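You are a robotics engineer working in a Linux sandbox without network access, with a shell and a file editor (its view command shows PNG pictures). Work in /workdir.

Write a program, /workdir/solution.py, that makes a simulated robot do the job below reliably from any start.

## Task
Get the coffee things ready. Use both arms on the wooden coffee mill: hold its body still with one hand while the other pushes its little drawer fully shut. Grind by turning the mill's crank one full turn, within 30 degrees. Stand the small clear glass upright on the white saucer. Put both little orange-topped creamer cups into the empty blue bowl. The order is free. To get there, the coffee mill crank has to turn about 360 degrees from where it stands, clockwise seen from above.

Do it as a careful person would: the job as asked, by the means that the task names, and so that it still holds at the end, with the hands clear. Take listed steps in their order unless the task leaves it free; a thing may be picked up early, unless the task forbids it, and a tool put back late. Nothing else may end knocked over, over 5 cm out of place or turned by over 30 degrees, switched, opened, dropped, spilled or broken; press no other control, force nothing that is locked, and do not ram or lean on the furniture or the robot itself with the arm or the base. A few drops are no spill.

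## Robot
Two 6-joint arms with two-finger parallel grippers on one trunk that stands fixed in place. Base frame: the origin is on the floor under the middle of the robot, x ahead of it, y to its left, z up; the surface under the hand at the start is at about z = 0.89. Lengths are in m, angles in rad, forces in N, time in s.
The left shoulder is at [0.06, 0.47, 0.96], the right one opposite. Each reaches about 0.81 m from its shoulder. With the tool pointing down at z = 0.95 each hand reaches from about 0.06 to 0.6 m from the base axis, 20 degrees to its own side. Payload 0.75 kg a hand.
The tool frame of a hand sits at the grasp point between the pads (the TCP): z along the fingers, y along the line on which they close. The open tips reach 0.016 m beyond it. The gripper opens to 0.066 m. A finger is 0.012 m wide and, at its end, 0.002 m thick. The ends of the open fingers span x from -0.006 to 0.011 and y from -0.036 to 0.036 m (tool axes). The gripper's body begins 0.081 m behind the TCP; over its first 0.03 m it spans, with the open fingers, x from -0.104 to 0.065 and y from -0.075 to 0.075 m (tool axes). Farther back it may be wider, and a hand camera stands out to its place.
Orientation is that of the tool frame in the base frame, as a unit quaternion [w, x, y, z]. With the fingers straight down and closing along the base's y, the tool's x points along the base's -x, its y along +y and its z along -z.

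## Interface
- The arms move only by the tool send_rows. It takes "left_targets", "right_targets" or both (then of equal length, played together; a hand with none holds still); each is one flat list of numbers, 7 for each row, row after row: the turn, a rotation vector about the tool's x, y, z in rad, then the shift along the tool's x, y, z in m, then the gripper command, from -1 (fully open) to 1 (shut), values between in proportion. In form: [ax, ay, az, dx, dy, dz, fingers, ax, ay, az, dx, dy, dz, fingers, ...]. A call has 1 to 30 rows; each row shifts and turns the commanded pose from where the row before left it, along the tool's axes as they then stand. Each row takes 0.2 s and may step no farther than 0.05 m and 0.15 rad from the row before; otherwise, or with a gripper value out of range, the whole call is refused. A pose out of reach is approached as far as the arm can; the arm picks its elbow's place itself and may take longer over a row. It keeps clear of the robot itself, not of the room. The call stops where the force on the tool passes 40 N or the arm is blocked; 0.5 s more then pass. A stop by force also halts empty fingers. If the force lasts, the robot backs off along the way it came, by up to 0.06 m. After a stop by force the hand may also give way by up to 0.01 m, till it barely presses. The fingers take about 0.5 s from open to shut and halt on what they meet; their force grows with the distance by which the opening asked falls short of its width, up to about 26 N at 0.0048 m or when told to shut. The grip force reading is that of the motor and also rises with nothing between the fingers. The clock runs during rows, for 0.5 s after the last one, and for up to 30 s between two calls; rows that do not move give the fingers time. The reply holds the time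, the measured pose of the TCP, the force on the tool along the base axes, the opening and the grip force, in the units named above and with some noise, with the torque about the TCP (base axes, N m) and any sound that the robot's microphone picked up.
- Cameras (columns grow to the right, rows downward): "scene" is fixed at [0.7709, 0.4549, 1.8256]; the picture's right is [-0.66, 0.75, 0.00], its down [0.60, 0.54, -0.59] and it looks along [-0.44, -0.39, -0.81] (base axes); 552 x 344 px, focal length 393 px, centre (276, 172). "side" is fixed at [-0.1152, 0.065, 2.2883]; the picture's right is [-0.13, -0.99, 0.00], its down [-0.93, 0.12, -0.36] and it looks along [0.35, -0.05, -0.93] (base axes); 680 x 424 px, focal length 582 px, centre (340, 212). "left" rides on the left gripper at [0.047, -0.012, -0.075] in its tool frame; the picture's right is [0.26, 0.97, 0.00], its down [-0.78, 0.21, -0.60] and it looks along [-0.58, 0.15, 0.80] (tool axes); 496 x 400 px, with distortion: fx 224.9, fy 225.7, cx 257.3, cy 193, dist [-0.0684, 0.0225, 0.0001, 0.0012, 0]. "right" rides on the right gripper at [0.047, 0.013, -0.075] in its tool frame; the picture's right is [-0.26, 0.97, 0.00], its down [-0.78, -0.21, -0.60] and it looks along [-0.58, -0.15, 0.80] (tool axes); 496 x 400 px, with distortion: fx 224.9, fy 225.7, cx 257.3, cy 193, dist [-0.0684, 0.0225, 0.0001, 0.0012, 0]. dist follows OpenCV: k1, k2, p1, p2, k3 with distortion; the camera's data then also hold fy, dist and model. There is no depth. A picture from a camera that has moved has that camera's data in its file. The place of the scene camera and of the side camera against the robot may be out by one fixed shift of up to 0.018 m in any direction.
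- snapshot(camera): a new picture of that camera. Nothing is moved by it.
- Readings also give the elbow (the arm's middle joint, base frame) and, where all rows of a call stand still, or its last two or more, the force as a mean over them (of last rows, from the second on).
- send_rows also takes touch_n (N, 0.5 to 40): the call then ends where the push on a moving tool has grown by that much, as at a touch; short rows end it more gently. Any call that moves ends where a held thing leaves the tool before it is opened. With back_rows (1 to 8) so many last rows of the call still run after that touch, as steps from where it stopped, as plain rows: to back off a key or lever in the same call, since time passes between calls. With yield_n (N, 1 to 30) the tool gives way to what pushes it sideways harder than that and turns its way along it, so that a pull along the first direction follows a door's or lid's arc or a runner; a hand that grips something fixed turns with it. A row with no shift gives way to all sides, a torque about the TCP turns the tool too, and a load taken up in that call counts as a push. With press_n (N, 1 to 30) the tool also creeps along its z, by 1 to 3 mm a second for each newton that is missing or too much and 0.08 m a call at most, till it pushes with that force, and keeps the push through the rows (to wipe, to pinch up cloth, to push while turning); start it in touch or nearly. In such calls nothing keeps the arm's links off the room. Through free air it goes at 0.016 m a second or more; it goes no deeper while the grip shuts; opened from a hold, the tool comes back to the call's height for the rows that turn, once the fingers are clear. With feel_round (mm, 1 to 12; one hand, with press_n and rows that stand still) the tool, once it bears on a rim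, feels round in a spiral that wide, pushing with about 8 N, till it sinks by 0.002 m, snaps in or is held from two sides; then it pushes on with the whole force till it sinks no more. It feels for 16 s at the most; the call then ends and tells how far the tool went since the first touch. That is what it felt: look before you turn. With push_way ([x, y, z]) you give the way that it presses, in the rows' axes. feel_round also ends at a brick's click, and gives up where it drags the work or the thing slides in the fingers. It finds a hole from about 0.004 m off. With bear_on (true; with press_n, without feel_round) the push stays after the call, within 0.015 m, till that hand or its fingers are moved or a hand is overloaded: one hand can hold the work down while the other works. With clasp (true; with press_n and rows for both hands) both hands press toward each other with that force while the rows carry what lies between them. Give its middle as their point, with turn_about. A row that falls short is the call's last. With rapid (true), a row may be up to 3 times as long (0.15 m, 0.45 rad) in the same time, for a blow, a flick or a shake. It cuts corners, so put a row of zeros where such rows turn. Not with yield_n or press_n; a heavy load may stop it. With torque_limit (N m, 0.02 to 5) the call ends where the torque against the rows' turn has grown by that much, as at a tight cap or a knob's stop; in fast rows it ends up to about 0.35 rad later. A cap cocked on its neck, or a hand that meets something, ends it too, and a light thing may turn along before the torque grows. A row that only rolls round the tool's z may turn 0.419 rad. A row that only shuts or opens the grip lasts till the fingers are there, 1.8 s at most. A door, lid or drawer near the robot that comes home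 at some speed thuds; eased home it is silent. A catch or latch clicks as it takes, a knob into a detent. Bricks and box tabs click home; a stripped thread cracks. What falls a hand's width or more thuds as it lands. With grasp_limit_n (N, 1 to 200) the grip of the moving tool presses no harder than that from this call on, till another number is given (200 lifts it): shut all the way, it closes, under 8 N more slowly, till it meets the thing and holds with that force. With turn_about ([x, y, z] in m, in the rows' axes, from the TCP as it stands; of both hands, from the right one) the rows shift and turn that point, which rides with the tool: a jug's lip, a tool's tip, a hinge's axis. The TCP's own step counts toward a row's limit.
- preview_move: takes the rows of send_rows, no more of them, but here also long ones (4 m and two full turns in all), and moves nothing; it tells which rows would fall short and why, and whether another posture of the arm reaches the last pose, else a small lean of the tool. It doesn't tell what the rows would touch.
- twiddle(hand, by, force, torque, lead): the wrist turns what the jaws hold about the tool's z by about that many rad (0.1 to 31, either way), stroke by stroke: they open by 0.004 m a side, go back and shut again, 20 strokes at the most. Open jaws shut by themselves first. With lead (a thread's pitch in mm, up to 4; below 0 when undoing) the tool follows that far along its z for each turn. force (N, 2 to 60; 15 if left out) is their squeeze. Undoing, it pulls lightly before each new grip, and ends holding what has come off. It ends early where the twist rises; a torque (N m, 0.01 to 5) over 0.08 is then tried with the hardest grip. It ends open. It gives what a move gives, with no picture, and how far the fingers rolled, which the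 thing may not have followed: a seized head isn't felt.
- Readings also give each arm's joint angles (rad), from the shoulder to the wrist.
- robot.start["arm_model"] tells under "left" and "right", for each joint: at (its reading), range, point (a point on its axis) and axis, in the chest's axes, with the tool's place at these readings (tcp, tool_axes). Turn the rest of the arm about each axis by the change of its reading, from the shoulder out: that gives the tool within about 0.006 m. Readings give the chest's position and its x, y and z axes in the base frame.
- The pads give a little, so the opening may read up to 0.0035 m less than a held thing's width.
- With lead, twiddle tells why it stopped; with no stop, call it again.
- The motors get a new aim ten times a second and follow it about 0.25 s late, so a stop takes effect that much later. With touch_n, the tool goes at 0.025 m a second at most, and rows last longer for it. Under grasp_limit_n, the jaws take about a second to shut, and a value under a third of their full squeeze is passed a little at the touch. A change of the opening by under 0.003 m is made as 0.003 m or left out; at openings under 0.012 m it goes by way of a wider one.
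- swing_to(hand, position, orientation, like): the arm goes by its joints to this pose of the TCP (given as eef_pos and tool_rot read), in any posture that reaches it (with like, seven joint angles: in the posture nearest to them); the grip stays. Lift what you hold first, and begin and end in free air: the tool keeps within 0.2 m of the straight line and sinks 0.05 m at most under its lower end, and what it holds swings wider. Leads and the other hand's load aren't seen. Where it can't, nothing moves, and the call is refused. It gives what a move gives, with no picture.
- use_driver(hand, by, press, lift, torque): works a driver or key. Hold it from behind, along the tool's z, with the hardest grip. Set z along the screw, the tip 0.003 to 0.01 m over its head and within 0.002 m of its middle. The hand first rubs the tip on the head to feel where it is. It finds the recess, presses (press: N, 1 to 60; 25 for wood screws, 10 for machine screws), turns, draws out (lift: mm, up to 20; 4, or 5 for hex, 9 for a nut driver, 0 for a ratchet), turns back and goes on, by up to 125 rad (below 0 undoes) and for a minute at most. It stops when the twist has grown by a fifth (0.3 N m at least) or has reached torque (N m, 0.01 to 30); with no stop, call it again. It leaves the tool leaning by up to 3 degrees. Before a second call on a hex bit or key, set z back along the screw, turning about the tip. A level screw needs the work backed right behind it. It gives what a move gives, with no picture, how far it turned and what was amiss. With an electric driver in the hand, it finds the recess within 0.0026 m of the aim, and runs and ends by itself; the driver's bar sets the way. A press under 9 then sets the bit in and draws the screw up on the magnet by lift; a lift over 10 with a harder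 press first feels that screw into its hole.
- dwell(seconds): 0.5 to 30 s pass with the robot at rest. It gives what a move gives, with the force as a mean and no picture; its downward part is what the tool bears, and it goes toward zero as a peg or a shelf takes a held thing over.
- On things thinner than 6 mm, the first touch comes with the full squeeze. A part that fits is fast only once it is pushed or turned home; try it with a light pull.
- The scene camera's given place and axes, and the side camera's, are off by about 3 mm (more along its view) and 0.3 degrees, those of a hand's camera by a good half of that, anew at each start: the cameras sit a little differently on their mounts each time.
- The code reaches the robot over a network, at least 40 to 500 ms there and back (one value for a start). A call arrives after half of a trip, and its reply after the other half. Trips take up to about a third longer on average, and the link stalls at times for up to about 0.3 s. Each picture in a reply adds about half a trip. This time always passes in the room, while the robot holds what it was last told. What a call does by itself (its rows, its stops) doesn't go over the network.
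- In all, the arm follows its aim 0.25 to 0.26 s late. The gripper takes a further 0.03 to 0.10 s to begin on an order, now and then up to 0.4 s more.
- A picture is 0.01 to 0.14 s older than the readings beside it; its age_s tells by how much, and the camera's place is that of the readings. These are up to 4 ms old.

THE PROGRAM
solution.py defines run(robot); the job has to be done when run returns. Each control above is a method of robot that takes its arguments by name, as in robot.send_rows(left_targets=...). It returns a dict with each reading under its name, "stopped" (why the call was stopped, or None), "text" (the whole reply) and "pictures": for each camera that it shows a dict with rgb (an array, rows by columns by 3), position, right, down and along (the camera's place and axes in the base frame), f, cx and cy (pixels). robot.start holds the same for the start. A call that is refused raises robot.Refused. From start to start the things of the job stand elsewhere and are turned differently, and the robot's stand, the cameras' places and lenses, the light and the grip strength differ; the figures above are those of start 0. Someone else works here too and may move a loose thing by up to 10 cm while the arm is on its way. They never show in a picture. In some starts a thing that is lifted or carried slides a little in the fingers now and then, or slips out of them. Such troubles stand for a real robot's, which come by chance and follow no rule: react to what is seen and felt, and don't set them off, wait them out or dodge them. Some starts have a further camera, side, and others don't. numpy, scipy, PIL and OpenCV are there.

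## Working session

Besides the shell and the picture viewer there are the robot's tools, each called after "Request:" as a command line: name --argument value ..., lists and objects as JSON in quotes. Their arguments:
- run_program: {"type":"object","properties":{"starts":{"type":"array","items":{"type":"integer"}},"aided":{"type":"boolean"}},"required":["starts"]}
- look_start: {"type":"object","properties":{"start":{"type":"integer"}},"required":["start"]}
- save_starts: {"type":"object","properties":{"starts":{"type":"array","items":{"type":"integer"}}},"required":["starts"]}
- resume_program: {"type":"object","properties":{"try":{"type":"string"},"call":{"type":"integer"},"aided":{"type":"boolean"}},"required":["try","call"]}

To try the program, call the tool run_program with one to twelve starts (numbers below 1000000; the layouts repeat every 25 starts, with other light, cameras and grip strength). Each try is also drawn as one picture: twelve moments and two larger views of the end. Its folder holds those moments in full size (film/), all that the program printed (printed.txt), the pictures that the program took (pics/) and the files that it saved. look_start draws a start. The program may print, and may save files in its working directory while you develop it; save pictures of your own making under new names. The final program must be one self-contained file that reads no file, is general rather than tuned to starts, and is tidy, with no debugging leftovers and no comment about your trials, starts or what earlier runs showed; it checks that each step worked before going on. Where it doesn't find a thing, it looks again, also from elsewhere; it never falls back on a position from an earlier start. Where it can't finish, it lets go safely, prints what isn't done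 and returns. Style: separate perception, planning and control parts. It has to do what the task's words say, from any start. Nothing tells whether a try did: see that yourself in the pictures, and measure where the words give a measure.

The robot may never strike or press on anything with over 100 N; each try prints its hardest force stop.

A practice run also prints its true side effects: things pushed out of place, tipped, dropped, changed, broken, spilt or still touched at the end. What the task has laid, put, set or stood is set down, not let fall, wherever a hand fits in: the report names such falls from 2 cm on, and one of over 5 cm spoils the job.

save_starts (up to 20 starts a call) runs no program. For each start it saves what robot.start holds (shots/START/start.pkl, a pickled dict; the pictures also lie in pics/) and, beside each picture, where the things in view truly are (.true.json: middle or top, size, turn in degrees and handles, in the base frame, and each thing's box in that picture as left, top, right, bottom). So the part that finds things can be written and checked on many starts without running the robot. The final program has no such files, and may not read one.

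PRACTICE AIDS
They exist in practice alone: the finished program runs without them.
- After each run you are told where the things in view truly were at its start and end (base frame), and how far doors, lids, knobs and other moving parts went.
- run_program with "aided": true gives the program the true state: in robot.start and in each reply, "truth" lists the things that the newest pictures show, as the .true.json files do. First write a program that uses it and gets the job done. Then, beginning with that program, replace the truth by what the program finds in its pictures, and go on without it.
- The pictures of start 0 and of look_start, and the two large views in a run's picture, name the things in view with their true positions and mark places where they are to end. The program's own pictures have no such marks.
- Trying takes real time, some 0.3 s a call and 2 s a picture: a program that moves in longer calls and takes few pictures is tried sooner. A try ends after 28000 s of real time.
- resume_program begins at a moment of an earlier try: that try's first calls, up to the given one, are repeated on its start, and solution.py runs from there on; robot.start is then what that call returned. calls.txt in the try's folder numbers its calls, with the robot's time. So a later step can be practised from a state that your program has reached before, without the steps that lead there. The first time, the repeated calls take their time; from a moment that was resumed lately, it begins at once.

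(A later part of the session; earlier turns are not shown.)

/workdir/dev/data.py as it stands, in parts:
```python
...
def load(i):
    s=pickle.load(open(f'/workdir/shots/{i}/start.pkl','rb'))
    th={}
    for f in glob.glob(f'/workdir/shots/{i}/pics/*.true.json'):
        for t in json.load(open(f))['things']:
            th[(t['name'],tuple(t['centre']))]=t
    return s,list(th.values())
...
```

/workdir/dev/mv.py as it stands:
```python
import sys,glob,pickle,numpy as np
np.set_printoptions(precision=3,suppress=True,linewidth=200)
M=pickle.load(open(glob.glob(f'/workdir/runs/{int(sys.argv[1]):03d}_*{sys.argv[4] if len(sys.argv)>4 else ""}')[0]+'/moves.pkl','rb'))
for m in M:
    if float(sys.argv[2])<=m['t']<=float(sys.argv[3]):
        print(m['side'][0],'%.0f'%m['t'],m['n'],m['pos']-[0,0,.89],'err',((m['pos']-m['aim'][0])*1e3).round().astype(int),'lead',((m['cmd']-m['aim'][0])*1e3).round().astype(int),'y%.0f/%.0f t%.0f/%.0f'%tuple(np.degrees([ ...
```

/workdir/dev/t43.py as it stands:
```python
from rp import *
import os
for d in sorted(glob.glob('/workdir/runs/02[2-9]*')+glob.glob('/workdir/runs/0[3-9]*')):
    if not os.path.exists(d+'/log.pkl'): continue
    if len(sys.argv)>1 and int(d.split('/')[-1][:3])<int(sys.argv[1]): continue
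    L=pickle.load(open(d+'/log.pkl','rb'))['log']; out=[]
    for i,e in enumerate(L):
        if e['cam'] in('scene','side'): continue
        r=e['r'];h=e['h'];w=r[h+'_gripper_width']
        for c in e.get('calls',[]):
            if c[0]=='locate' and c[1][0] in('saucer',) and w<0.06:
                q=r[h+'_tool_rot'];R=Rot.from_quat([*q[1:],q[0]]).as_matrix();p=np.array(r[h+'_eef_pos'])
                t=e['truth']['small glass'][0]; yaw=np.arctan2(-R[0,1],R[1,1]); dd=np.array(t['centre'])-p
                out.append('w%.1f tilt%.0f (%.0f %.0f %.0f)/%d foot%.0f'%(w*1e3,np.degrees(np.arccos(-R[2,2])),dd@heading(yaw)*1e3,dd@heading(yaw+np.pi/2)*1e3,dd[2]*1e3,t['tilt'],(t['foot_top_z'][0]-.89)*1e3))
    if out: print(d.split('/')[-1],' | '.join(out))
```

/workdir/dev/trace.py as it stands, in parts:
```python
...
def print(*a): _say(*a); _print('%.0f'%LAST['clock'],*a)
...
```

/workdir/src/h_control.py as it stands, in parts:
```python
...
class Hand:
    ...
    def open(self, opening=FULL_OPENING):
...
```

Request:
run_program --starts '[45,57,50,51,52,53,54,55,56,59]' --aided true

```text
start 45: the program ran to its end; ended at 441 s after 249 calls; force stops 0; side effects: none; picture: runs/029_start45/film.png
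truly, at the start (base frame, m): hand coffee mill middle [0.45, 0.026, 0.981], turned -150.0 degrees; coffee mill drawer middle [0.416, 0.085, 0.924], slid to 0.06 (shut 0.0, open 0.08); coffee mill crank middle [0.4, -0.003, 1.103], turned to -0.0 degrees (shut 0.0, open 360.0); small glass middle [0.304, -0.195, 0.935], turned 19.0 degrees; saucer middle [0.522, -0.155, 0.902], turned -89.0 degrees; creamer cup middle [0.391, 0.321, 0.911], turned 17.0 degrees; cereal bowl middle [0.554, 0.226, 0.92], turned -72.0 degrees; creamer cup middle [0.288, 0.17, 0.911], turned -21.0 degrees; basting brush middle [0.565, -0.636, 0.897], turned 90.0 degrees
truly, at the end (base frame, m): hand coffee mill middle [0.451, 0.026, 0.981], turned -150.0 degrees; coffee mill drawer middle [0.447, 0.033, 0.924], slid to 0.0 (shut 0.0, open 0.08); coffee mill crank middle [0.403, -0.005, 1.103], turned to 357.5 degrees (shut 0.0, open 360.0); small glass middle [0.521, -0.157, 0.94], turned 5.0 degrees; saucer middle [0.522, -0.155, 0.902], turned -89.0 degrees; creamer cup middle [0.571, 0.217, 0.92], turned 16.0 degrees; cereal bowl middle [0.554, 0.226, 0.92], turned -72.0 degrees; creamer cup middle [0.533, 0.237, 0.926], turned 1.0 degrees; basting brush middle [0.565, -0.636, 0.897], turned 90.0 degrees
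truly, parts that move: coffee mill drawer slides from 0 (shut) to 80 (open) mm: 60 at the start, -0 to 60 on the way, 0 at the end; coffee mill crank turns from 0 (shut) to 360 (open) degrees: -0 at the start, -0.1 to 357.5 on the way, 357.5 at the end; thermometer button slides from 0 (shut) to 4 (open) mm: -0 at the start, -0 to -0 on the way, -0 at the end; kitchen scale tare button slides from 0 (shut) to 2 (open) mm: -0 at the start, -0 to -0 on the way, -0 at the end

start 57: the program ran to its end; ended at 348 s after 229 calls; force stops 0; side effects: none; picture: runs/029_start57/film.png
truly, at the start (base frame, m): hand coffee mill middle [0.402, -0.1, 0.981], turned -150.0 degrees; coffee mill drawer middle [0.368, -0.041, 0.924], slid to 0.06 (shut 0.0, open 0.08); coffee mill crank middle [0.352, -0.128, 1.103], turned to -0.0 degrees (shut 0.0, open 360.0); small glass middle [0.33, -0.38, 0.935], turned 171.0 degrees; saucer middle [0.502, -0.3, 0.902], turned -90.0 degrees; creamer cup middle [0.332, 0.246, 0.911], turned 109.0 degrees; cereal bowl middle [0.628, -0.015, 0.92], turned 15.0 degrees; creamer cup middle [0.288, 0.104, 0.911], turned 8.0 degrees; coffee mill hopper middle [0.402, -0.1, 1.011], turned 90.0 degrees
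truly, at the end (base frame, m): hand coffee mill middle [0.403, -0.1, 0.981], turned -150.0 degrees; coffee mill drawer middle [0.399, -0.093, 0.924], slid to 0.0 (shut 0.0, open 0.08); coffee mill crank middle [0.361, -0.139, 1.103], turned to 346.9 degrees (shut 0.0, open 360.0); small glass middle [0.503, -0.297, 0.94], turned -171.0 degrees; saucer middle [0.502, -0.3, 0.902], turned -90.0 degrees; creamer cup middle [0.604, 0.001, 0.927], turned 137.0 degrees; cereal bowl middle [0.627, -0.015, 0.92], turned 12.0 degrees; creamer cup middle [0.642, -0.024, 0.918], turned -7.0 degrees; basting brush middle [0.565, -0.586, 0.897], turned 90.0 degrees; coffee mill hopper middle [0.403, -0.1, 1.011], turned 90.0 degrees; cream jug middle [0.646, -0.35, 0.955], turned -90.0 degrees
truly, parts that move: coffee mill drawer slides from 0 (shut) to 80 (open) mm: 60 at the start, -0 to 60 on the way, 0 at the end; coffee mill crank turns from 0 (shut) to 360 (open) degrees: -0 at the start, -1.4 to 346.9 on the way, 346.9 at the end; thermometer button slides from 0 (shut) to 4 (open) mm: -0 at the start, -0 to -0 on the way, -0 at the end; kitchen scale tare button slides from 0 (shut) to 2 (open) mm: -0 at the start, -0 to -0 on the way, -0 at the end

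start 50: the program ran to its end; ended at 371 s after 258 calls; force stops 0; side effects: none; picture: runs/029_start50/film.png
truly, at the start (base frame, m): hand coffee mill middle [0.45, -0.005, 0.981], turned -150.0 degrees; coffee mill drawer middle [0.416, 0.054, 0.924], slid to 0.06 (shut 0.0, open 0.08); coffee mill crank middle [0.4, -0.034, 1.103], turned to -0.0 degrees (shut 0.0, open 360.0); small glass middle [0.381, -0.38, 0.935], turned 81.0 degrees; saucer middle [0.502, -0.236, 0.902], turned -28.0 degrees; creamer cup middle [0.408, 0.245, 0.911], turned 146.0 degrees; cereal bowl middle [0.596, 0.251, 0.92], turned -22.0 degrees; creamer cup middle [0.337, 0.357, 0.911], turned -107.0 degrees; basting brush middle [0.565, -0.586, 0.897], turned 90.0 degrees
truly, at the end (base frame, m): hand coffee mill middle [0.45, -0.005, 0.981], turned -150.0 degrees; coffee mill drawer middle [0.446, 0.002, 0.924], slid to 0.0 (shut 0.0, open 0.08); coffee mill crank middle [0.401, -0.034, 1.103], turned to 359.6 degrees (shut 0.0, open 360.0); small glass middle [0.504, -0.235, 0.94], turned 93.0 degrees; saucer middle [0.502, -0.236, 0.902], turned -28.0 degrees; creamer cup middle [0.578, 0.259, 0.923], turned 165.0 degrees; cereal bowl middle [0.596, 0.251, 0.92], turned -22.0 degrees; creamer cup middle [0.617, 0.242, 0.922], turned -106.0 degrees; basting brush middle [0.565, -0.586, 0.897], turned 90.0 degrees
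truly, parts that move: coffee mill drawer slides from 0 (shut) to 80 (open) mm: 60 at the start, -0 to 60 on the way, 0 at the end; coffee mill crank turns from 0 (shut) to 360 (open) degrees: -0 at the start, -0.7 to 359.6 on the way, 359.6 at the end; thermometer button slides from 0 (shut) to 4 (open) mm: -0 at the start, -0 to -0 on the way, -0 at the end; kitchen scale tare button slides from 0 (shut) to 2 (open) mm: -0 at the start, -0 to -0 on the way, -0 at the end

start 51: the program ran to its end; ended at 397 s after 246 calls; force stops 0; side effects: none; picture: runs/029_start51/film.png
truly, at the start (base frame, m): hand coffee mill middle [0.45, -0.105, 0.981], turned -150.0 degrees; coffee mill drawer middle [0.416, -0.046, 0.924], slid to 0.06 (shut 0.0, open 0.08); coffee mill crank middle [0.4, -0.134, 1.103], turned to -0.0 degrees (shut 0.0, open 360.0); small glass middle [0.318, -0.31, 0.935], turned -58.0 degrees; saucer middle [0.516, -0.325, 0.902], turned -93.0 degrees; creamer cup middle [0.349, 0.271, 0.911], turned -141.0 degrees; cereal bowl middle [0.566, 0.15, 0.92], turned 144.0 degrees; creamer cup middle [0.289, 0.098, 0.911], turned -152.0 degrees; basting brush middle [0.565, -0.536, 0.897], turned 90.0 degrees; coffee mill hopper middle [0.45, -0.105, 1.011], turned 90.0 degrees; oil dish middle [0.565, -0.71, 0.908], turned 90.0 degrees
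truly, at the end (base frame, m): hand coffee mill middle [0.452, -0.102, 0.981], turned -150.0 degrees; coffee mill drawer middle [0.448, -0.095, 0.924], slid to 0.0 (shut 0.0, open 0.08); coffee mill crank middle [0.408, -0.139, 1.103], turned to 350.2 degrees (shut 0.0, open 360.0); small glass middle [0.513, -0.328, 0.94], turned -60.0 degrees; saucer middle [0.516, -0.325, 0.902], turned -93.0 degrees; creamer cup middle [0.548, 0.163, 0.924], turned -140.0 degrees; cereal bowl middle [0.566, 0.15, 0.92], turned 145.0 degrees; creamer cup middle [0.583, 0.138, 0.921], turned -131.0 degrees; basting brush middle [0.565, -0.536, 0.897], turned 90.0 degrees; coffee mill hopper middle [0.452, -0.102, 1.011], turned 90.0 degrees; oil dish middle [0.565, -0.71, 0.908], turned 90.0 degrees
truly, parts that move: coffee mill drawer slides from 0 (shut) to 80 (open) mm: 60 at the start, -0 to 60 on the way, 0 at the end; coffee mill crank turns from 0 (shut) to 360 (open) degrees: -0 at the start, -1.4 to 350.2 on the way, 350.2 at the end; thermometer button slides from 0 (shut) to 4 (open) mm: -0 at the start, -0 to -0 on the way, -0 at the end; kitchen scale tare button slides from 0 (shut) to 2 (open) mm: -0 at the start, -0 to -0 on the way, -0 at the end

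start 52: the program ran to its end; ended at 401 s after 271 calls; force stops 0; side effects: none; picture: runs/029_start52/film.png
truly, at the start (base frame, m): hand coffee mill middle [0.45, -0.019, 0.981], turned -150.0 degrees; coffee mill drawer middle [0.416, 0.04, 0.924], slid to 0.06 (shut 0.0, open 0.08); coffee mill crank middle [0.4, -0.048, 1.103], turned to -0.0 degrees (shut 0.0, open 360.0); small glass middle [0.309, -0.189, 0.935], turned 151.0 degrees; saucer middle [0.527, -0.291, 0.902], turned -179.0 degrees; creamer cup middle [0.546, 0.356, 0.911], turned -108.0 degrees; cereal bowl middle [0.571, 0.199, 0.92], turned -26.0 degrees; creamer cup middle [0.327, 0.189, 0.911], turned 16.0 degrees; basting brush middle [0.565, -0.536, 0.897], turned 90.0 degrees; oil dish middle [0.565, -0.71, 0.908], turned 90.0 degrees
truly, at the end (base frame, m): hand coffee mill middle [0.451, -0.019, 0.981], turned -149.0 degrees; coffee mill drawer middle [0.447, -0.012, 0.924], slid to 0.0 (shut 0.0, open 0.08); coffee mill crank middle [0.406, -0.054, 1.103], turned to 352.8 degrees (shut 0.0, open 360.0); small glass middle [0.529, -0.291, 0.94], turned 125.0 degrees; saucer middle [0.527, -0.291, 0.902], turned -179.0 degrees; creamer cup middle [0.588, 0.188, 0.92], turned -172.0 degrees; cereal bowl middle [0.571, 0.199, 0.92], turned -26.0 degrees; creamer cup middle [0.554, 0.214, 0.927], turned -28.0 degrees; basting brush middle [0.565, -0.536, 0.897], turned 90.0 degrees; oil dish middle [0.565, -0.71, 0.908], turned 90.0 degrees
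truly, parts that move: coffee mill drawer slides from 0 (shut) to 80 (open) mm: 60 at the start, -0 to 60 on the way, 0 at the end; coffee mill crank turns from 0 (shut) to 360 (open) degrees: -0 at the start, -0.1 to 352.8 on the way, 352.8 at the end; thermometer button slides from 0 (shut) to 4 (open) mm: -0 at the start, -0 to -0 on the way, -0 at the end; kitchen scale tare button slides from 0 (shut) to 2 (open) mm: -0 at the start, -0 to -0 on the way, -0 at the end
20 Setback: the creamer cup is no longer in front of the hand

start 53: the program ran to its end; ended at 417 s after 270 calls; force stops 0; side effects: none; picture: runs/029_start53/film.png
truly, at the start (base frame, m): hand coffee mill middle [0.556, 0.05, 0.981], turned -150.0 degrees; coffee mill drawer middle [0.522, 0.109, 0.924], slid to 0.06 (shut 0.0, open 0.08); coffee mill crank middle [0.506, 0.021, 1.103], turned to -0.0 degrees (shut 0.0, open 360.0); small glass middle [0.345, -0.152, 0.935], turned 170.0 degrees; saucer middle [0.56, -0.215, 0.902], turned -162.0 degrees; creamer cup middle [0.536, 0.297, 0.911], turned 1.0 degrees; cereal bowl middle [0.757, 0.234, 0.92], turned 171.0 degrees; creamer cup middle [0.464, 0.237, 0.911], turned 168.0 degrees; basting brush middle [0.565, -0.436, 0.897], turned 90.0 degrees; oil dish middle [0.565, -0.61, 0.908], turned 90.0 degrees
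truly, at the end (base frame, m): hand coffee mill middle [0.554, 0.05, 0.981], turned -150.0 degrees; coffee mill drawer middle [0.55, 0.057, 0.924], slid to 0.0 (shut 0.0, open 0.08); coffee mill crank middle [0.51, 0.013, 1.103], turned to 349.7 degrees (shut 0.0, open 360.0); small glass middle [0.556, -0.213, 0.94], turned 149.0 degrees; saucer middle [0.56, -0.215, 0.902], turned -162.0 degrees; creamer cup middle [0.772, 0.229, 0.918], turned 62.0 degrees; cereal bowl middle [0.756, 0.234, 0.92], turned 170.0 degrees; creamer cup middle [0.728, 0.24, 0.928], turned -162.0 degrees; basting brush middle [0.565, -0.436, 0.897], turned 90.0 degrees; oil dish middle [0.565, -0.61, 0.908], turned 90.0 degrees
truly, parts that move: coffee mill drawer slides from 0 (shut) to 80 (open) mm: 60 at the start, -0 to 60 on the way, 0 at the end; coffee mill crank turns from 0 (shut) to 360 (open) degrees: -0 at the start, -0 to 349.7 on the way, 349.7 at the end; thermometer button slides from 0 (shut) to 4 (open) mm: -0 at the start, -0 to -0 on the way, -0 at the end; kitchen scale tare button slides from 0 (shut) to 2 (open) mm: -0 at the start, -0 to -0 on the way, -0 at the end; churn paddle turns from 0 (shut) to 360 (open) degrees: -0 at the start, -0 to -0 on the way, -0 at the end; butter churn lid turns from 0 (shut) to 100 (open) degrees: -0 at the start, -0 to -0 on the way, -0 at the end; butter churn crank turns from 0 (shut) to 360 (open) degrees: -0 at the start, -0 to -0 on the way, -0 at the end; cupcake drawer slides from 0 (shut) to 359 (open) mm: 0 at the start, 0 to 0 on the way, 0 at the end

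start 54: the program ran to its end; ended at 328 s after 232 calls; force stops 0; side effects: none; picture: runs/029_start54/film.png
truly, at the start (base frame, m): hand coffee mill middle [0.45, -0.038, 0.981], turned -150.0 degrees; coffee mill drawer middle [0.416, 0.021, 0.924], slid to 0.06 (shut 0.0, open 0.08); coffee mill crank middle [0.4, -0.067, 1.103], turned to -0.0 degrees (shut 0.0, open 360.0); small glass middle [0.308, -0.35, 0.935], turned -39.0 degrees; saucer middle [0.519, -0.232, 0.902], turned 1.0 degrees; creamer cup middle [0.426, 0.354, 0.911], turned -39.0 degrees; cereal bowl middle [0.601, 0.189, 0.92], turned -163.0 degrees; creamer cup middle [0.342, 0.283, 0.911], turned -150.0 degrees; basting brush middle [0.565, -0.486, 0.897], turned 90.0 degrees; oil dish middle [0.565, -0.66, 0.908], turned 90.0 degrees
truly, at the end (base frame, m): hand coffee mill middle [0.451, -0.037, 0.981], turned -149.0 degrees; coffee mill drawer middle [0.447, -0.03, 0.924], slid to 0.0 (shut 0.0, open 0.08); coffee mill crank middle [0.405, -0.07, 1.103], turned to 355.2 degrees (shut 0.0, open 360.0); small glass middle [0.518, -0.236, 0.94], turned -7.0 degrees; saucer middle [0.519, -0.232, 0.902], turned 1.0 degrees; creamer cup middle [0.582, 0.199, 0.924], turned -47.0 degrees; cereal bowl middle [0.601, 0.189, 0.92], turned -163.0 degrees; creamer cup middle [0.621, 0.181, 0.921], turned -135.0 degrees; basting brush middle [0.565, -0.486, 0.897], turned 90.0 degrees; oil dish middle [0.565, -0.66, 0.908], turned 90.0 degrees
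truly, parts that move: coffee mill drawer slides from 0 (shut) to 80 (open) mm: 60 at the start, -0 to 60 on the way, 0 at the end; coffee mill crank turns from 0 (shut) to 360 (open) degrees: -0 at the start, -1.1 to 355.2 on the way, 355.2 at the end; thermometer button slides from 0 (shut) to 4 (open) mm: -0 at the start, -0 to -0 on the way, -0 at the end; kitchen scale tare button slides from 0 (shut) to 2 (open) mm: -0 at the start, -0 to -0 on the way, -0 at the end

start 55: the program ran to its end; ended at 370 s after 251 calls; force stops 0; side effects: none; picture: runs/029_start55/film.png
truly, at the start (base frame, m): hand coffee mill middle [0.45, -0.032, 0.981], turned -150.0 degrees; coffee mill drawer middle [0.416, 0.027, 0.924], slid to 0.06 (shut 0.0, open 0.08); coffee mill crank middle [0.4, -0.061, 1.103], turned to -0.0 degrees (shut 0.0, open 360.0); small glass middle [0.452, -0.4, 0.935], turned -28.0 degrees; saucer middle [0.55, -0.232, 0.902], turned -90.0 degrees; creamer cup middle [0.408, 0.315, 0.911], turned -46.0 degrees; cereal bowl middle [0.609, 0.257, 0.92], turned 163.0 degrees; creamer cup middle [0.271, 0.252, 0.911], turned -6.0 degrees; basting brush middle [0.565, -0.436, 0.897], turned 90.0 degrees; oil dish middle [0.565, -0.61, 0.908], turned 90.0 degrees
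truly, at the end (base frame, m): hand coffee mill middle [0.446, -0.032, 0.981], turned -152.0 degrees; coffee mill drawer middle [0.442, -0.025, 0.924], slid to 0.0 (shut 0.0, open 0.08); coffee mill crank middle [0.396, -0.06, 1.103], turned to 359.2 degrees (shut 0.0, open 360.0); small glass middle [0.553, -0.23, 0.94], turned -14.0 degrees; saucer middle [0.55, -0.232, 0.902], turned -90.0 degrees; creamer cup middle [0.628, 0.25, 0.921], turned -43.0 degrees; cereal bowl middle [0.609, 0.257, 0.92], turned 163.0 degrees; creamer cup middle [0.588, 0.269, 0.927], turned 19.0 degrees; basting brush middle [0.565, -0.436, 0.897], turned 90.0 degrees; oil dish middle [0.565, -0.61, 0.908], turned 90.0 degrees
truly, parts that move: coffee mill drawer slides from 0 (shut) to 80 (open) mm: 60 at the start, -0 to 60 on the way, 0 at the end; coffee mill crank turns from 0 (shut) to 360 (open) degrees: -0 at the start, -0.2 to 359.2 on the way, 359.2 at the end; thermometer button slides from 0 (shut) to 4 (open) mm: -0 at the start, -0 to -0 on the way, -0 at the end; kitchen scale tare button slides from 0 (shut) to 2 (open) mm: -0 at the start, -0 to -0 on the way, -0 at the end; churn paddle turns from 0 (shut) to 360 (open) degrees: -0 at the start, -0 to -0 on the way, -0 at the end

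start 56: the program ran to its end; ended at 372 s after 243 calls; force stops 0; side effects: none; picture: runs/029_start56/film.png
truly, at the start (base frame, m): hand coffee mill middle [0.5, 0.037, 0.981], turned -150.0 degrees; coffee mill drawer middle [0.466, 0.096, 0.924], slid to 0.06 (shut 0.0, open 0.08); coffee mill crank middle [0.45, 0.008, 1.103], turned to -0.0 degrees (shut 0.0, open 360.0); small glass middle [0.487, -0.301, 0.935], turned 180.0 degrees; saucer middle [0.564, -0.186, 0.902], turned 92.0 degrees; creamer cup middle [0.568, 0.369, 0.911], turned 152.0 degrees; cereal bowl middle [0.741, 0.218, 0.92], turned 130.0 degrees; creamer cup middle [0.421, 0.419, 0.911], turned 60.0 degrees; coffee mill hopper middle [0.5, 0.037, 1.011], turned 90.0 degrees; oil dish middle [0.615, -0.56, 0.908], turned 90.0 degrees; basting brush middle [0.615, -0.386, 0.897], turned 90.0 degrees
truly, at the end (base frame, m): hand coffee mill middle [0.5, 0.037, 0.981], turned -150.0 degrees; coffee mill drawer middle [0.496, 0.043, 0.924], slid to 0.0 (shut 0.0, open 0.08); coffee mill crank middle [0.448, 0.012, 1.103], turned to 364.5 degrees (shut 0.0, open 360.0); small glass middle [0.564, -0.189, 0.94], turned -169.0 degrees; saucer middle [0.564, -0.186, 0.902], turned 92.0 degrees; creamer cup middle [0.714, 0.222, 0.927], turned 162.0 degrees; cereal bowl middle [0.741, 0.218, 0.92], turned 130.0 degrees; creamer cup middle [0.758, 0.215, 0.918], turned 53.0 degrees; oil dish middle [0.615, -0.56, 0.908], turned 90.0 degrees; basting brush middle [0.615, -0.386, 0.897], turned 90.0 degrees
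truly, parts that move: coffee mill drawer slides from 0 (shut) to 80 (open) mm: 60 at the start, -0 to 60 on the way, 0 at the end; coffee mill crank turns from 0 (shut) to 360 (open) degrees: -0 at the start, -0.3 to 364.5 on the way, 364.5 at the end; kitchen scale tare button slides from 0 (shut) to 2 (open) mm: -0 at the start, -0 to -0 on the way, -0 at the end; thermometer button slides from 0 (shut) to 4 (open) mm: -0 at the start, -0 to -0 on the way, -0 at the end

start 59: the program ran to its end; ended at 486 s after 263 calls; force stops 8, the hardest at 40 N; side effects: none; picture: runs/029_start59/film.png
truly, at the start (base frame, m): hand coffee mill middle [0.582, -0.1, 0.981], turned -150.0 degrees; coffee mill drawer middle [0.548, -0.041, 0.924], slid to 0.06 (shut 0.0, open 0.08); coffee mill crank middle [0.532, -0.129, 1.103], turned to -0.0 degrees (shut 0.0, open 360.0); small glass middle [0.461, -0.257, 0.935], turned -9.0 degrees; saucer middle [0.64, -0.386, 0.902], turned 85.0 degrees; creamer cup middle [0.643, 0.271, 0.911], turned -86.0 degrees; cereal bowl middle [0.689, 0.128, 0.92], turned -129.0 degrees; creamer cup middle [0.462, 0.076, 0.911], turned -154.0 degrees; basting brush middle [0.615, -0.586, 0.897], turned 90.0 degrees
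truly, at the end (base frame, m): hand coffee mill middle [0.599, -0.129, 0.981], turned -150.0 degrees; coffee mill drawer middle [0.595, -0.122, 0.924], slid to 0.0 (shut 0.0, open 0.08); coffee mill crank middle [0.55, -0.158, 1.103], turned to 358.9 degrees (shut 0.0, open 360.0); small glass middle [0.641, -0.386, 0.94], turned -29.0 degrees; saucer middle [0.64, -0.386, 0.902], turned 85.0 degrees; creamer cup middle [0.703, 0.117, 0.919], turned -98.0 degrees; cereal bowl middle [0.689, 0.128, 0.92], turned -129.0 degrees; creamer cup middle [0.669, 0.145, 0.926], turned -137.0 degrees; basting brush middle [0.615, -0.586, 0.897], turned 90.0 degrees
truly, parts that move: coffee mill drawer slides from 0 (shut) to 80 (open) mm: 60 at the start, -0 to 60 on the way, 0 at the end; coffee mill crank turns from 0 (shut) to 360 (open) degrees: -0 at the start, -0.3 to 358.9 on the way, 358.9 at the end; thermometer button slides from 0 (shut) to 4 (open) mm: -0 at the start, -0 to -0 on the way, -0 at the end; kitchen scale tare button slides from 0 (shut) to 2 (open) mm: -0 at the start, -0 to -0 on the way, -0 at the end; churn paddle turns from 0 (shut) to 360 (open) degrees: -0 at the start, -0 to -0 on the way, -0 at the end; butter churn lid turns from 0 (shut) to 100 (open) degrees: -0 at the start, -0 to -0 on the way, -0 at the end; butter churn crank turns from 0 (shut) to 360 (open) degrees: -0 at the start, -0 to -0 on the way, -0 at the end
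174    !! stopped 99 stopped in row 3 (left hand): the force on the tool passed its limit at 40 N (the readings are from after the stop); the commanded pose is now the measured one
180    !! stopped 102 stopped in row 3 (left hand): the force on the tool passed its limit at 40 N (the readings are from after the stop); the commanded pose is now the measured one
187    !! stopped 105 stopped in row 3 (left hand): the force on the tool passed its limit at 40 N (the readings are from after the stop); the commanded pose is now the measured one
192    !! stopped 107 stopped in row 3 (left hand): the force on the tool passed its limit at 40 N (the readings are from after the stop); the commanded pose is now the measured one
197    !! stopped 108 stopped in row 16 (left hand): the force on the tool passed its limit at 40 N (the readings are from after the stop); the commanded pose is now the measured one
203    !! stopped 110 stopped in row 3 (left hand): the force on the tool passed its limit at 40 N (the readings are from after the stop); the commanded pose is now the measured one
208    !! stopped 112 stopped in row 3 (left hand): the force on the tool passed its limit at 40 N (the readings are from after the stop); the commanded pose is now the measured one
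212    !! stopped 113 stopped in row 13 (left hand): the force on the tool passed its limit at 40 N (the readings are from after the stop); the commanded pose is now the measured one
```

```bash
cd /workdir; grep -v knob runs/029_start59/trace.txt | sed -n 14,45p | cut -c1-170; python dev/mv.py 29 135 260 start59 | cut -c1-150; python dev/t43.py 2>/dev/null 29 || (cd dev; python t43.py 29)
```

```text
  78 #12 shut left 0.0472 tilt 45 z 35
  85 #13 blue bowl [[0, 0, -2]]
 100 #14 blue bowl [[1, 3, -5]]
 104 #16 inbowl 0.67 [[-17, 17], [15, -11]]
 104 #16 inbowl 0.76 [[15, -11], [-27, 15]]
 104 #16 inbowl 0.92 [[-21, 21], [19, -13]]
 108 #17 glass [[0, 0, 3]]
 111 #18 mill ([1, 1, 1], 'yaw 120 dr 59.2/60.0')
 118 #19 mill ([3, 1, 2], 'yaw 120 dr 59.2/60.0')
 121 #20 crank 0/-0
 127 #21 mill ahead ([1, 1, 4], 'yaw 119')
 142 #21 press True 10 lag 1
 144 #21 shut right 0.0112 tilt 64 z 112
 149 #22 mill ahead ([1, -2, 1], 'yaw 121')
 174 #22    !! stopped 99 stopped in row 3 (left hand): the force on the tool passed its limit at 40 N (the readings are from after the stop); the commanded pose is now t
 180 #22    !! stopped 102 stopped in row 3 (left hand): the force on the tool passed its limit at 40 N (the readings are from after the stop); the commanded pose is now 
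 187 #22    !! stopped 105 stopped in row 3 (left hand): the force on the tool passed its limit at 40 N (the readings are from after the stop); the commanded pose is now 
 192 #22    !! stopped 107 stopped in row 3 (left hand): the force on the tool passed its limit at 40 N (the readings are from after the stop); the commanded pose is now 
 197 #22    !! stopped 108 stopped in row 16 (left hand): the force on the tool passed its limit at 40 N (the readings are from after the stop); the commanded pose is now
 203 #22    !! stopped 110 stopped in row 3 (left hand): the force on the tool passed its limit at 40 N (the readings are from after the stop); the commanded pose is now 
 208 #22    !! stopped 112 stopped in row 3 (left hand): the force on the tool passed its limit at 40 N (the readings are from after the stop); the commanded pose is now 
 212 #22    !! stopped 113 stopped in row 13 (left hand): the force on the tool passed its limit at 40 N (the readings are from after the stop); the commanded pose is now
 217 #22 press False 45 lag 1
 235 #23 mill ([3, 1, 1], 'yaw 119 dr -5.4/0.0')
 242 #24 mill ([3, 1, 0], 'yaw 119 dr -5.4/0.0')
 245 #25 crank 6/7
 260 #27 shut right 0.024 tilt 55 z 234
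 287 #30 shut right 0.0252 tilt 70 z 232
 312 #33 shut right 0.0236 tilt 70 z 233
 335 #36 shut right 0.0248 tilt 70 z 233
 362 #39 shut right 0.0252 tilt 75 z 237
 387 #42 shut right 0.0244 tilt 55 z 234
r 136 3 [ 0.611 -0.167  0.13 ] err [-1 -2  1] lead [1 0 5] y83/82 t64/65 s0.561 F26 w0.036 
r 137 3 [ 0.613 -0.152  0.122] err [ 0 -2  2] lead [1 0 5] y83/82 t65/65 s0.565 F28 w0.036 
r 139 3 [ 0.614 -0.152  0.115] err [ 0 -2 -3] lead [-1  0 -1] y82/82 t64/65 s0.563 F12 w0.036 
r 140 3 [ 0.613 -0.152  0.113] err [ 0 -1 -2] lead [-1  0 -1] y82/82 t64/65 s0.562 F11 w0.036 
r 142 3 [ 0.614 -0.151  0.113] err [ 0 -1  1] lead [-1  0 -1] y82/82 t65/65 s0.562 F9 w0.036 
r 144 1 [ 0.613 -0.151  0.112] err [-1  0  0] lead [-1  0 -1] y82/82 t64/65 s0.562 F17 w0.011 
l 145 1 [0.298 0.47  0.274] err [-2  0  4] lead [-2  0  6] y0/0 t7/6 s0.456 F2 w0.054 
l 149 15 [0.498 0.061 0.052] err [2 3 1] lead [ 2 -1  4] y-60/-60 t55/55 s0.457 F14 w0.054 
l 151 2 [0.49  0.051 0.048] err [ 0  2 -1] lead [-2  1 -4] y-60/-59 t55/55 s0.455 F6 w0.054 
l 152 1 [0.493 0.051 0.051] err [1 0 0] lead [ 2 -2  9] y-59/-59 t55/55 s0.458 F11 w0.054 
l 154 1 [0.491 0.053 0.047] err [-1  0 -3] lead [-1  1 16] y-60/-59 t54/55 s0.455 F17 w0.054 
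l 155 3 [0.504 0.04  0.055] err [2 3 2] lead [ 2 -1  4] y-59/-59 t55/55 s0.473 F17 w0.054 
l 157 3 [0.511 0.021 0.05 ] err [1 3 2] lead [ 2 -1  4] y-59/-59 t55/55 s0.489 F17 w0.054 
l 158 3 [0.521 0.006 0.05 ] err [2 4 2] lead [ 2 -1  5] y-59/-59 t55/55 s0.507 F18 w0.054 
l 160 3 [ 0.53  -0.011  0.049] err [2 3 1] lead [ 1 -1  5] y-59/-59 t55/55 s0.524 F20 w0.054 
l 161 3 [ 0.539 -0.027  0.05 ] err [2 3 1] lead [ 1 -1  6] y-59/-59 t55/55 s0.541 F22 w0.054 
l 163 3 [ 0.541 -0.029  0.051] err [2 3 2] lead [ 1 -1  6] y-59/-59 t55/55 s0.544 F24 w0.054 
l 164 3 [ 0.543 -0.032  0.051] err [2 3 2] lead [ 1 -1  6] y-59/-59 t55/55 s0.548 F24 w0.054 
l 166 3 [ 0.544 -0.035  0.051] err [2 3 2] lead [ 1 -1  6] y-59/-59 t55/55 s0.550 F25 w0.054 
l 167 3 [ 0.546 -0.037  0.05 ] err [3 3 1] lead [ 1 -1  6] y-59/-59 t55/55 s0.553 F27 w0.054 
l 169 3 [ 0.548 -0.036  0.048] err [ 4  7 -2] lead [ 1 -1  6] y-59/-59 t54/55 s0.555 F32 w0.054 
l 170 3 [ 0.551 -0.037  0.046] err [ 5  9 -3] lead [ 1 -1  6] y-59/-59 t54/55 s0.557 F37 w0.054 
l 172 3 [ 0.554 -0.039  0.046] err [ 6  9 -3] lead [ 1 -1  6] y-59/-59 t54/55 s0.561 F39 w0.054 
l 174 3 [ 0.556 -0.04   0.046] err [ 7 10 -3] lead [ 1 -1  7] y-59/-59 t54/55 s0.564 F12 w0.054 stopped in row 3 (left hand): the force on the tool pa
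l 177 13 [ 0.553 -0.044  0.056] err [4 7 6] lead [ 1 -1  7] y-59/-59 t55/55 s0.562 F33 w0.054 
l 179 3 [ 0.556 -0.045  0.06 ] err [ 5  8 11] lead [ 1 -1  7] y-59/-59 t55/55 s0.566 F39 w0.054 
l 180 3 [ 0.558 -0.047  0.057] err [5 9 8] lead [ 1 -1  7] y-59/-59 t55/55 s0.568 F17 w0.054 stopped in row 3 (left hand): the force on the tool passe
l 184 13 [ 0.557 -0.05   0.064] err [ 4  5 15] lead [ 1 -1  7] y-59/-59 t56/55 s0.569 F34 w0.054 
l 185 3 [ 0.559 -0.052  0.064] err [ 5  7 15] lead [ 1 -1  7] y-59/-59 t56/55 s0.572 F39 w0.054 
l 187 3 [ 0.561 -0.052  0.061] err [ 5  8 12] lead [ 1 -1  7] y-59/-59 t56/55 s0.573 F18 w0.054 stopped in row 3 (left hand): the force on the tool pa
l 191 15 [ 0.559 -0.056  0.065] err [ 4  5 15] lead [ 1 -1  7] y-59/-59 t55/55 s0.576 F39 w0.054 
l 192 3 [ 0.561 -0.056  0.064] err [ 4  7 14] lead [ 1 -1  7] y-59/-59 t55/55 s0.577 F15 w0.054 stopped in row 3 (left hand): the force on the tool pa
l 197 16 [ 0.561 -0.058  0.064] err [ 4  5 15] lead [ 1 -1  7] y-59/-59 t55/55 s0.579 F14 w0.054 stopped in row 16 (left hand): the force on the tool 
l 201 17 [ 0.561 -0.059  0.064] err [ 4  4 14] lead [ 1 -1  7] y-59/-59 t56/55 s0.579 F40 w0.054 
l 203 3 [ 0.564 -0.061  0.063] err [ 5  6 14] lead [ 1 -1  7] y-59/-59 t55/55 s0.582 F15 w0.054 stopped in row 3 (left hand): the force on the tool pa
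l 207 15 [ 0.561 -0.062  0.061] err [ 3  4 12] lead [ 1 -1  7] y-59/-59 t56/55 s0.580 F38 w0.054 
l 208 3 [ 0.564 -0.063  0.06 ] err [ 3  6 11] lead [ 1 -1  7] y-59/-59 t56/55 s0.582 F19 w0.054 stopped in row 3 (left hand): the force on the tool pa
l 212 13 [ 0.565 -0.064  0.065] err [ 5  5 16] lead [ 1 -1  7] y-59/-59 t56/55 s0.583 F14 w0.054 stopped in row 13 (left hand): the force on the tool 
l 217 18 [ 0.564 -0.065  0.064] err [ 3  4 15] lead [ 1 -1  7] y-59/-59 t56/55 s0.584 F40 w0.054 
l 219 5 [ 0.536 -0.024  0.072] err [-2 -1  7] lead [-1  1 24] y-60/-59 t55/55 s0.539 F26 w0.054 
r 221 1 [ 0.629 -0.177  0.112] err [ 15 -27   0] lead [-1  0 -1] y80/82 t64/65 s0.563 F6 w0.036 
r 223 9 [ 0.633 -0.257  0.15 ] err [ 12 -26   8] lead [-4  0 21] y79/82 t65/65 s0.565 F30 w0.036 
l 228 17 [0.298 0.473 0.27 ] err [-2  3  0] lead [-2  0  6] y-0/0 t6/6 s0.453 F8 w0.054 
r 231 12 [ 0.453 -0.164  0.226] err [ 14 -20   7] lead [1 1 2] y32/35 t41/40 s0.479 F19 w0.036 
r 233 1 [ 0.441 -0.145  0.22 ] err [ 1 -1  1] lead [1 1 2] y35/35 t40/40 s0.480 F17 w0.036 
r 235 1 [ 0.441 -0.144  0.22 ] err [ 1 -1  1] lead [1 1 2] y35/35 t40/40 s0.480 F6 w0.066 
r 242 3 [ 0.493 -0.189  0.241] err [-1  2  1] lead [1 1 3] y52/52 t30/30 s0.545 F23 w0.066 
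r 245 4 [ 0.467 -0.192  0.34 ] err [ 0  1 -3] lead [-6 -4  8] y42/42 t49/50 s0.528 F21 w0.066 
r 249 1 [ 0.467 -0.192  0.34 ] err [-1  1 -3] lead [-6 -4  8] y42/42 t49/50 s0.528 F8 w0.052 
r 250 4 [ 0.513 -0.2    0.264] err [-1  1  0] lead [1 0 3] y67/67 t55/55 s0.512 F20 w0.052 
r 252 1 [ 0.513 -0.2    0.262] err [-2  2  0] lead [-1  0 -2] y67/67 t55/55 s0.510 F8 w0.052 
r 254 3 [ 0.52  -0.189  0.251] err [-1  0  0] lead [1 0 3] y67/67 t55/55 s0.512 F20 w0.052 
r 255 3 [ 0.525 -0.174  0.242] err [-1  0  0] lead [1 0 3] y67/67 t55/55 s0.515 F21 w0.052 
r 258 3 [ 0.53  -0.161  0.233] err [-1  1  0] lead [1 0 3] y67/67 t55/55 s0.517 F20 w0.052 
r 260 1 [ 0.531 -0.159  0.234] err [1 2 2] lead [1 0 3] y67/67 t55/55 s0.519 F5 w0.024 
029_start45 w52.1 tilt37 (0 -0 -13)/0 foot49
029_start50 w50.2 tilt37 (2 -2 -12)/0 foot56
029_start51 w51.5 tilt30 (-3 -1 -4)/1 foot52
029_start52 w51.2 tilt37 (1 -2 -4)/0 foot57
029_start53 w51.7 tilt37 (2 -7 -12)/0 foot52
029_start54 w51.4 tilt37 (-4 2 -4)/1 foot55
029_start55 w53.0 tilt37 (1 9 1)/0 foot60
029_start56 w53.0 tilt45 (-1 6 -32)/1 foot28
029_start57 w53.0 tilt30 (3 -3 -11)/1 foot56
029_start59 w53.2 tilt37 (-0 1 -8)/0 foot56
```

```bash
cd /workdir/dev && cat > t45.py <<'E'
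import glob,pickle,numpy as np,os,sys
# sequences of 3-row steps of 3 mm
for d in sorted(sum([glob.glob('/workdir/runs/%03d*'%int(a)) for a in sys.argv[2:]],[])):
    M=pickle.load(open(d+'/moves.pkl','rb')); i=1
    while i<len(M):
        j=i
        while j<len(M) and M[j]['n']==3 and M[j]['side']==M[j-1]['side'] and abs(np.linalg.norm(M[j]['aim'][0]-M[j-1]['aim'][0])-.003)<2e-4: j+=1
        if j>i+1:
            S=M[i-1:j]; way=(S[1]['aim'][0]-S[0]['aim'][0])/.003
            kind='drawer' if abs(way[2])<.5 else 'glass' if S[0]['w']>.04 else 'post'
            if kind==sys.argv[1]:
                lag=np.array([m['aim'][0]-m['pos'] for m in S])*1e3; al=lag@way; F=np.array([m['F'] for m in S])
                k=[al[:n+1].argmin() for n in range(len(al))]
                vec=[np.linalg.norm(lag[n]-lag[k[n]]) for n in range(len(al))]
                print(d.split('/')[-1][1:],'s%.2f'%S[-1]['stretch'],' '.join('%.0f/%.0f/%.0f'%(al[n]-al[k[n]],vec[n],-(F[n]-F[k[n]])@way) for n in range(1,len(al))))
        i=j+1
E
python t45.py drawer 26 27 29; echo; python t45.py glass 27 29;  echo; python t45.py post 27 29
```

```text
26_start25 s0.43 0/0/0 1/1/-0 1/1/-0 0/1/-2 1/1/-1 1/2/2 4/5/8
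26_start26 s0.52 0/0/1 1/1/1 0/1/2 2/2/6 4/7/15
26_start29 s0.47 0/0/0 2/2/4 3/3/-33
26_start30 s0.46 0/0/0 0/0/0 0/1/-0 2/3/3 4/7/13
26_start34 s0.56 0/0/0 0/0/0 0/0/2 2/5/11 4/7/14
26_start37 s0.43 0/0/0 0/0/0 1/1/-1 1/1/1 3/4/7 5/7/11
26_start38 s0.49 0/0/0 0/0/0 0/0/0 2/3/6 4/8/13
26_start41 s0.45 0/0/0 0/0/0 1/3/5 4/6/9 5/9/16
27_start29 s0.46 0/0/0 0/1/3 3/4/6 6/7/12
27_start40 s0.42 0/0/0 1/1/1 1/1/-0 1/1/0 0/0/0 1/2/3 4/7/10
27_start42 s0.43 0/0/0 1/1/-0 1/1/-1 1/1/2 3/6/10 5/8/15
27_start43 s0.49 0/0/0 0/1/-1 0/1/0 0/0/-0 0/1/-1 3/4/8 5/8/15
27_start44 s0.45 1/2/-1 0/1/0 0/0/0 1/2/-0 3/4/6 5/8/12
27_start45 s0.41 0/1/-1 0/0/0 0/1/1 1/1/1 0/2/2 1/1/4 4/5/12 6/9/16
27_start46 s0.48 0/0/1 1/1/2 0/1/1 0/1/3 3/5/8 4/7/15
27_start48 s0.50 0/0/0 0/0/0 0/0/0 0/0/0 0/1/-1 2/4/5 5/7/12
27_start49 s0.44 0/0/1 0/0/0 0/1/0 0/1/1 0/0/0 1/1/-0 1/2/5 4/5/11 5/8/14
27_start57 s0.49 0/0/0 0/0/0 1/1/0 1/2/-0 1/1/3 3/5/12 5/8/16
29_start45 s0.41 0/1/-0 0/0/0 0/0/0 0/1/-1 2/2/-0 3/3/2 5/7/13
29_start50 s0.43 0/0/0 0/0/0 0/0/0 1/1/-1 1/2/-1 1/2/0 0/2/2 3/7/12 6/9/14
29_start51 s0.52 0/2/1 0/0/0 0/1/-1 1/1/1 0/0/0 2/2/1 4/7/14
29_start52 s0.46 0/0/0 0/0/0 0/1/0 1/1/-0 1/1/2 4/5/8 6/9/14
29_start53 s0.48 0/0/0 1/1/1 1/1/1 1/1/0 1/1/2 1/1/1 1/1/2 2/3/4 5/7/11
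29_start54 s0.46 0/0/0 0/0/0 0/0/0 0/0/0 0/0/0 2/4/7 5/7/12
29_start55 s0.46 0/0/0 0/0/0 0/0/0 1/1/-1 2/2/5 4/7/12
29_start56 s0.43 0/0/0 0/1/-0 0/0/0 1/1/-0 2/3/3 5/6/12
29_start57 s0.49 0/0/0 1/1/-1 1/1/-0 0/1/-0 3/4/7 5/8/13
29_start59 s0.56 0/1/2 0/0/0 0/1/1 0/1/3 3/5/8 4/8/14 3/9/16 4/10/-33
29_start59 s0.57 0/0/0 1/3/-54
29_start59 s0.57 0/2/6 2/4/-50

27_start29 s0.42 1/1/1 1/1/1 1/2/2 3/4/4 6/6/5
27_start40 s0.46 0/0/0 0/1/-1 1/2/0 4/5/2
27_start42 s0.40 0/1/-0 0/1/-1 0/1/0 1/2/0 4/4/3
27_start43 s0.46 3/3/3 6/6/5
27_start44 s0.54 0/1/1 0/0/0 1/1/0 2/3/2 5/5/1
27_start45 s0.27 0/0/0 1/1/3 1/1/2 0/0/0 0/0/0 2/2/2 1/1/2 0/0/0 0/0/0 2/2/3
27_start45 s0.54 0/0/0 0/0/0 1/1/2 4/4/2 6/6/4
27_start46 s0.47 1/1/1 1/2/-1 2/2/1 4/4/4
27_start48 s0.54 0/0/0 1/1/0 1/1/6 3/4/7 6/6/8
27_start49 s0.41 1/2/1 1/2/2 2/2/1 4/4/4
27_start57 s0.38 0/0/2 0/1/1 1/1/3 4/4/6
29_start45 s0.46 2/3/4 2/2/2 2/3/2 2/2/3 2/2/2 2/2/1 2/3/2 4/4/4
29_start50 s0.41 0/0/0 1/2/2 1/1/2 1/2/3 1/2/3 2/3/2 2/2/2 3/3/2 4/5/5
29_start51 s0.41 3/3/3 2/2/3 1/2/3 2/3/3 1/2/3 2/2/1 1/2/2 2/3/3 4/5/5
29_start52 s0.41 0/0/0 0/0/0 1/1/0 2/2/1 1/1/0 2/2/-0 1/1/1 1/1/2 4/4/5
29_start53 s0.46 0/0/0 1/1/1 1/1/1 0/0/-0 1/1/0 1/1/0 1/1/-1 1/1/-2 4/4/3
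29_start54 s0.42 0/0/0 1/1/-1 0/0/0 1/1/0 1/1/-0 1/1/1 1/1/0 1/1/1 4/4/2
29_start55 s0.45 0/0/0 0/0/0 0/1/0 1/1/-1 1/1/-1 1/1/0 0/1/-1 1/1/-1 3/3/2 6/6/4
29_start56 s0.46 3/3/2 6/6/3
29_start57 s0.41 0/0/0 0/0/0 0/0/0 0/1/0 0/1/-0 0/0/0 0/0/0 2/2/2 5/5/3
29_start59 s0.49 0/1/0 0/1/1 0/0/0 0/0/0 0/0/0 1/1/-1 0/1/-1 0/0/0 3/3/1 6/6/3

27_start29 s0.55 1/1/-0 1/1/-1 3/4/3 6/7/3
27_start40 s0.57 0/0/0 0/0/0 1/1/3 4/4/3 7/7/5
27_start42 s0.55 0/0/0 1/1/1 1/2/1 4/4/2
27_start43 s0.56 0/0/0 0/0/-0 0/0/0 2/2/1 5/5/5
27_start44 s0.56 0/0/0 0/0/0 3/3/-1 6/6/-1
27_start45 s0.56 0/0/0 0/0/0 3/3/1 6/6/6
27_start46 s0.57 0/0/0 0/0/0 2/2/3 4/4/7
27_start48 s0.55 0/0/6 0/0/0 2/2/2 5/5/3
27_start49 s0.55 0/0/0 2/2/4 3/3/7 6/6/7
27_start57 s0.52 1/2/0 4/4/6 6/7/8
29_start45 s0.57 0/0/0 1/1/-2 3/3/1 6/7/6
29_start50 s0.56 0/0/0 0/0/0 0/0/0 2/3/2 5/5/5
29_start51 s0.53 0/0/0 0/0/-0 2/3/4 5/5/6
29_start52 s0.55 1/1/-0 1/1/-0 1/1/1 0/0/-0 3/3/-1 6/6/3
29_start53 s0.56 0/0/0 3/3/0 5/5/2
29_start54 s0.55 0/0/0 0/0/0 0/1/1 3/3/1 5/6/5
29_start55 s0.55 0/0/0 1/1/1 1/2/2 4/4/2
29_start56 s0.58 0/0/0 0/0/0 2/2/-1 5/5/2
29_start57 s0.52 0/0/0 3/3/5 5/6/9
29_start59 s0.56 0/0/0 1/1/-0 4/4/0
```

```bash
cd /workdir/dev && sed -e "s|vec=\[np.linalg.norm(lag\[n\]-lag\[k\[n\]\]) for n in range(len(al))\]|vec=[np.linalg.norm(lag[n]-lag[:n+1],axis=1).max() for n in range(len(al))]|" -e "s|' '.join('%.0f/%.0f/%.0f'%(al\[n\]-al\[k\[n\]\],vec\[n\],-(F\[n\]-F\[k\[n\]\])@way) for n in range(1,len(al)))|' '.join('%.1f'%vec[n] for n in range(max(1,len(al)-4),len(al))),end=' ; '|" t45.py > t46.py; python t46.py drawer 25 26 27 29; echo; echo; python t46.py glass 25 26 27 29;  echo; echo; python t46.py post 27 29
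```

```text
26_start25 s0.43 0.9 1.0 2.1 5.0 ; 26_start26 s0.52 1.3 0.9 2.2 7.3 ; 26_start29 s0.47 1.5 1.8 3.3 ; 26_start30 s0.46 1.6 1.2 2.5 7.3 ; 26_start34 s0.56 1.8 1.5 5.2 7.1 ; 26_start37 s0.43 1.2 1.1 4.0 6.6 ; 26_start38 s0.49 1.1 1.3 3.5 8.4 ; 26_start41 s0.45 1.7 3.7 7.3 10.0 ; 27_start29 s0.46 0.4 0.7 3.8 7.3 ; 27_start40 s0.42 1.7 1.6 2.1 6.8 ; 27_start42 s0.43 0.9 1.3 5.6 7.7 ; 27_start43 s0.49 0.9 1.4 4.3 8.7 ; 27_start44 s0.45 1.8 1.7 4.1 8.3 ; 27_start45 s0.41 1.9 1.8 5.7 9.2 ; 27_start46 s0.48 1.3 1.4 4.9 7.4 ; 27_start48 s0.50 1.9 1.3 4.1 7.9 ; 27_start49 s0.44 0.9 1.9 5.3 8.3 ; 27_start57 s0.49 1.5 2.1 5.7 8.6 ; 29_start45 s0.41 1.7 1.7 2.8 7.1 ; 29_start50 s0.43 2.4 2.0 7.1 9.4 ; 29_start51 s0.52 1.2 1.6 2.1 6.9 ; 29_start52 s0.46 0.9 1.6 4.7 8.6 ; 29_start53 s0.48 1.5 1.3 3.0 7.4 ; 29_start54 s0.46 2.2 2.5 3.7 7.4 ; 29_start55 s0.46 2.5 2.3 2.4 7.2 ; 29_start56 s0.43 1.2 1.5 2.9 6.4 ; 29_start57 s0.49 0.8 0.9 4.2 7.5 ; 29_start59 s0.56 5.6 7.9 8.8 10.3 ; 29_start59 s0.57 5.1 3.3 ; 29_start59 s0.57 1.7 4.4 ; 

26_start25 s0.41 3.8 5.7 ; 26_start26 s0.39 1.3 1.3 2.2 4.9 ; 26_start29 s0.42 0.8 1.2 3.2 6.1 ; 26_start30 s0.45 0.8 1.3 1.5 4.5 ; 26_start34 s0.46 1.2 0.8 2.2 4.4 ; 26_start37 s0.48 1.8 1.6 3.4 6.3 ; 26_start38 s0.38 0.6 0.8 3.7 6.5 ; 26_start41 s0.36 0.7 1.0 4.0 6.9 ; 27_start29 s0.42 1.0 1.8 3.5 6.2 ; 27_start40 s0.46 1.0 1.3 1.7 4.5 ; 27_start42 s0.40 1.3 1.4 1.6 4.2 ; 27_start43 s0.46 3.1 6.3 ; 27_start44 s0.54 2.0 2.5 3.5 5.9 ; 27_start45 s0.27 1.1 2.5 4.6 3.1 ; 27_start45 s0.54 2.0 1.6 3.7 6.3 ; 27_start46 s0.47 1.0 1.5 1.9 4.0 ; 27_start48 s0.54 1.1 1.1 3.6 6.4 ; 27_start49 s0.41 1.5 1.8 1.8 4.0 ; 27_start57 s0.38 0.4 0.5 1.2 4.2 ; 29_start45 s0.46 2.5 2.3 2.7 4.4 ; 29_start50 s0.41 3.3 2.8 3.8 5.4 ; 29_start51 s0.41 1.8 1.8 2.9 5.0 ;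 29_start52 s0.41 1.8 1.0 1.4 4.1 ; 29_start53 s0.46 1.2 1.1 1.3 4.2 ; 29_start54 s0.42 1.3 1.4 1.3 4.2 ; 29_start55 s0.45 1.5 1.7 3.5 6.2 ; 29_start56 s0.46 3.0 6.1 ; 29_start57 s0.41 1.2 1.6 1.8 5.0 ; 29_start59 s0.49 1.2 0.8 3.1 6.0 ; 

27_start29 s0.55 1.5 0.9 3.9 6.8 ; 27_start40 s0.57 4.1 3.4 3.7 6.7 ; 27_start42 s0.55 1.3 0.9 1.6 3.9 ; 27_start43 s0.56 3.6 4.0 2.5 5.3 ; 27_start44 s0.56 2.1 3.7 3.1 5.9 ; 27_start45 s0.56 0.9 1.6 2.8 6.2 ; 27_start46 s0.57 3.9 4.3 2.3 4.1 ; 27_start48 s0.55 0.2 2.1 1.9 4.7 ; 27_start49 s0.55 3.3 2.1 3.4 6.3 ; 27_start57 s0.52 1.8 3.9 6.7 ; 29_start45 s0.57 2.8 1.5 3.4 6.7 ; 29_start50 s0.56 1.5 2.3 3.2 5.8 ; 29_start51 s0.53 2.2 2.3 2.8 5.6 ; 29_start52 s0.55 0.9 0.8 3.2 6.2 ; 29_start53 s0.56 3.5 2.6 5.4 ; 29_start54 s0.55 0.8 0.9 3.3 6.2 ; 29_start55 s0.55 2.1 1.1 1.5 4.0 ; 29_start56 s0.58 2.2 2.2 1.9 4.8 ; 29_start57 s0.52 2.1 2.9 5.8 ; 29_start59 s0.56 4.8 3.5 4.2 ; 
```

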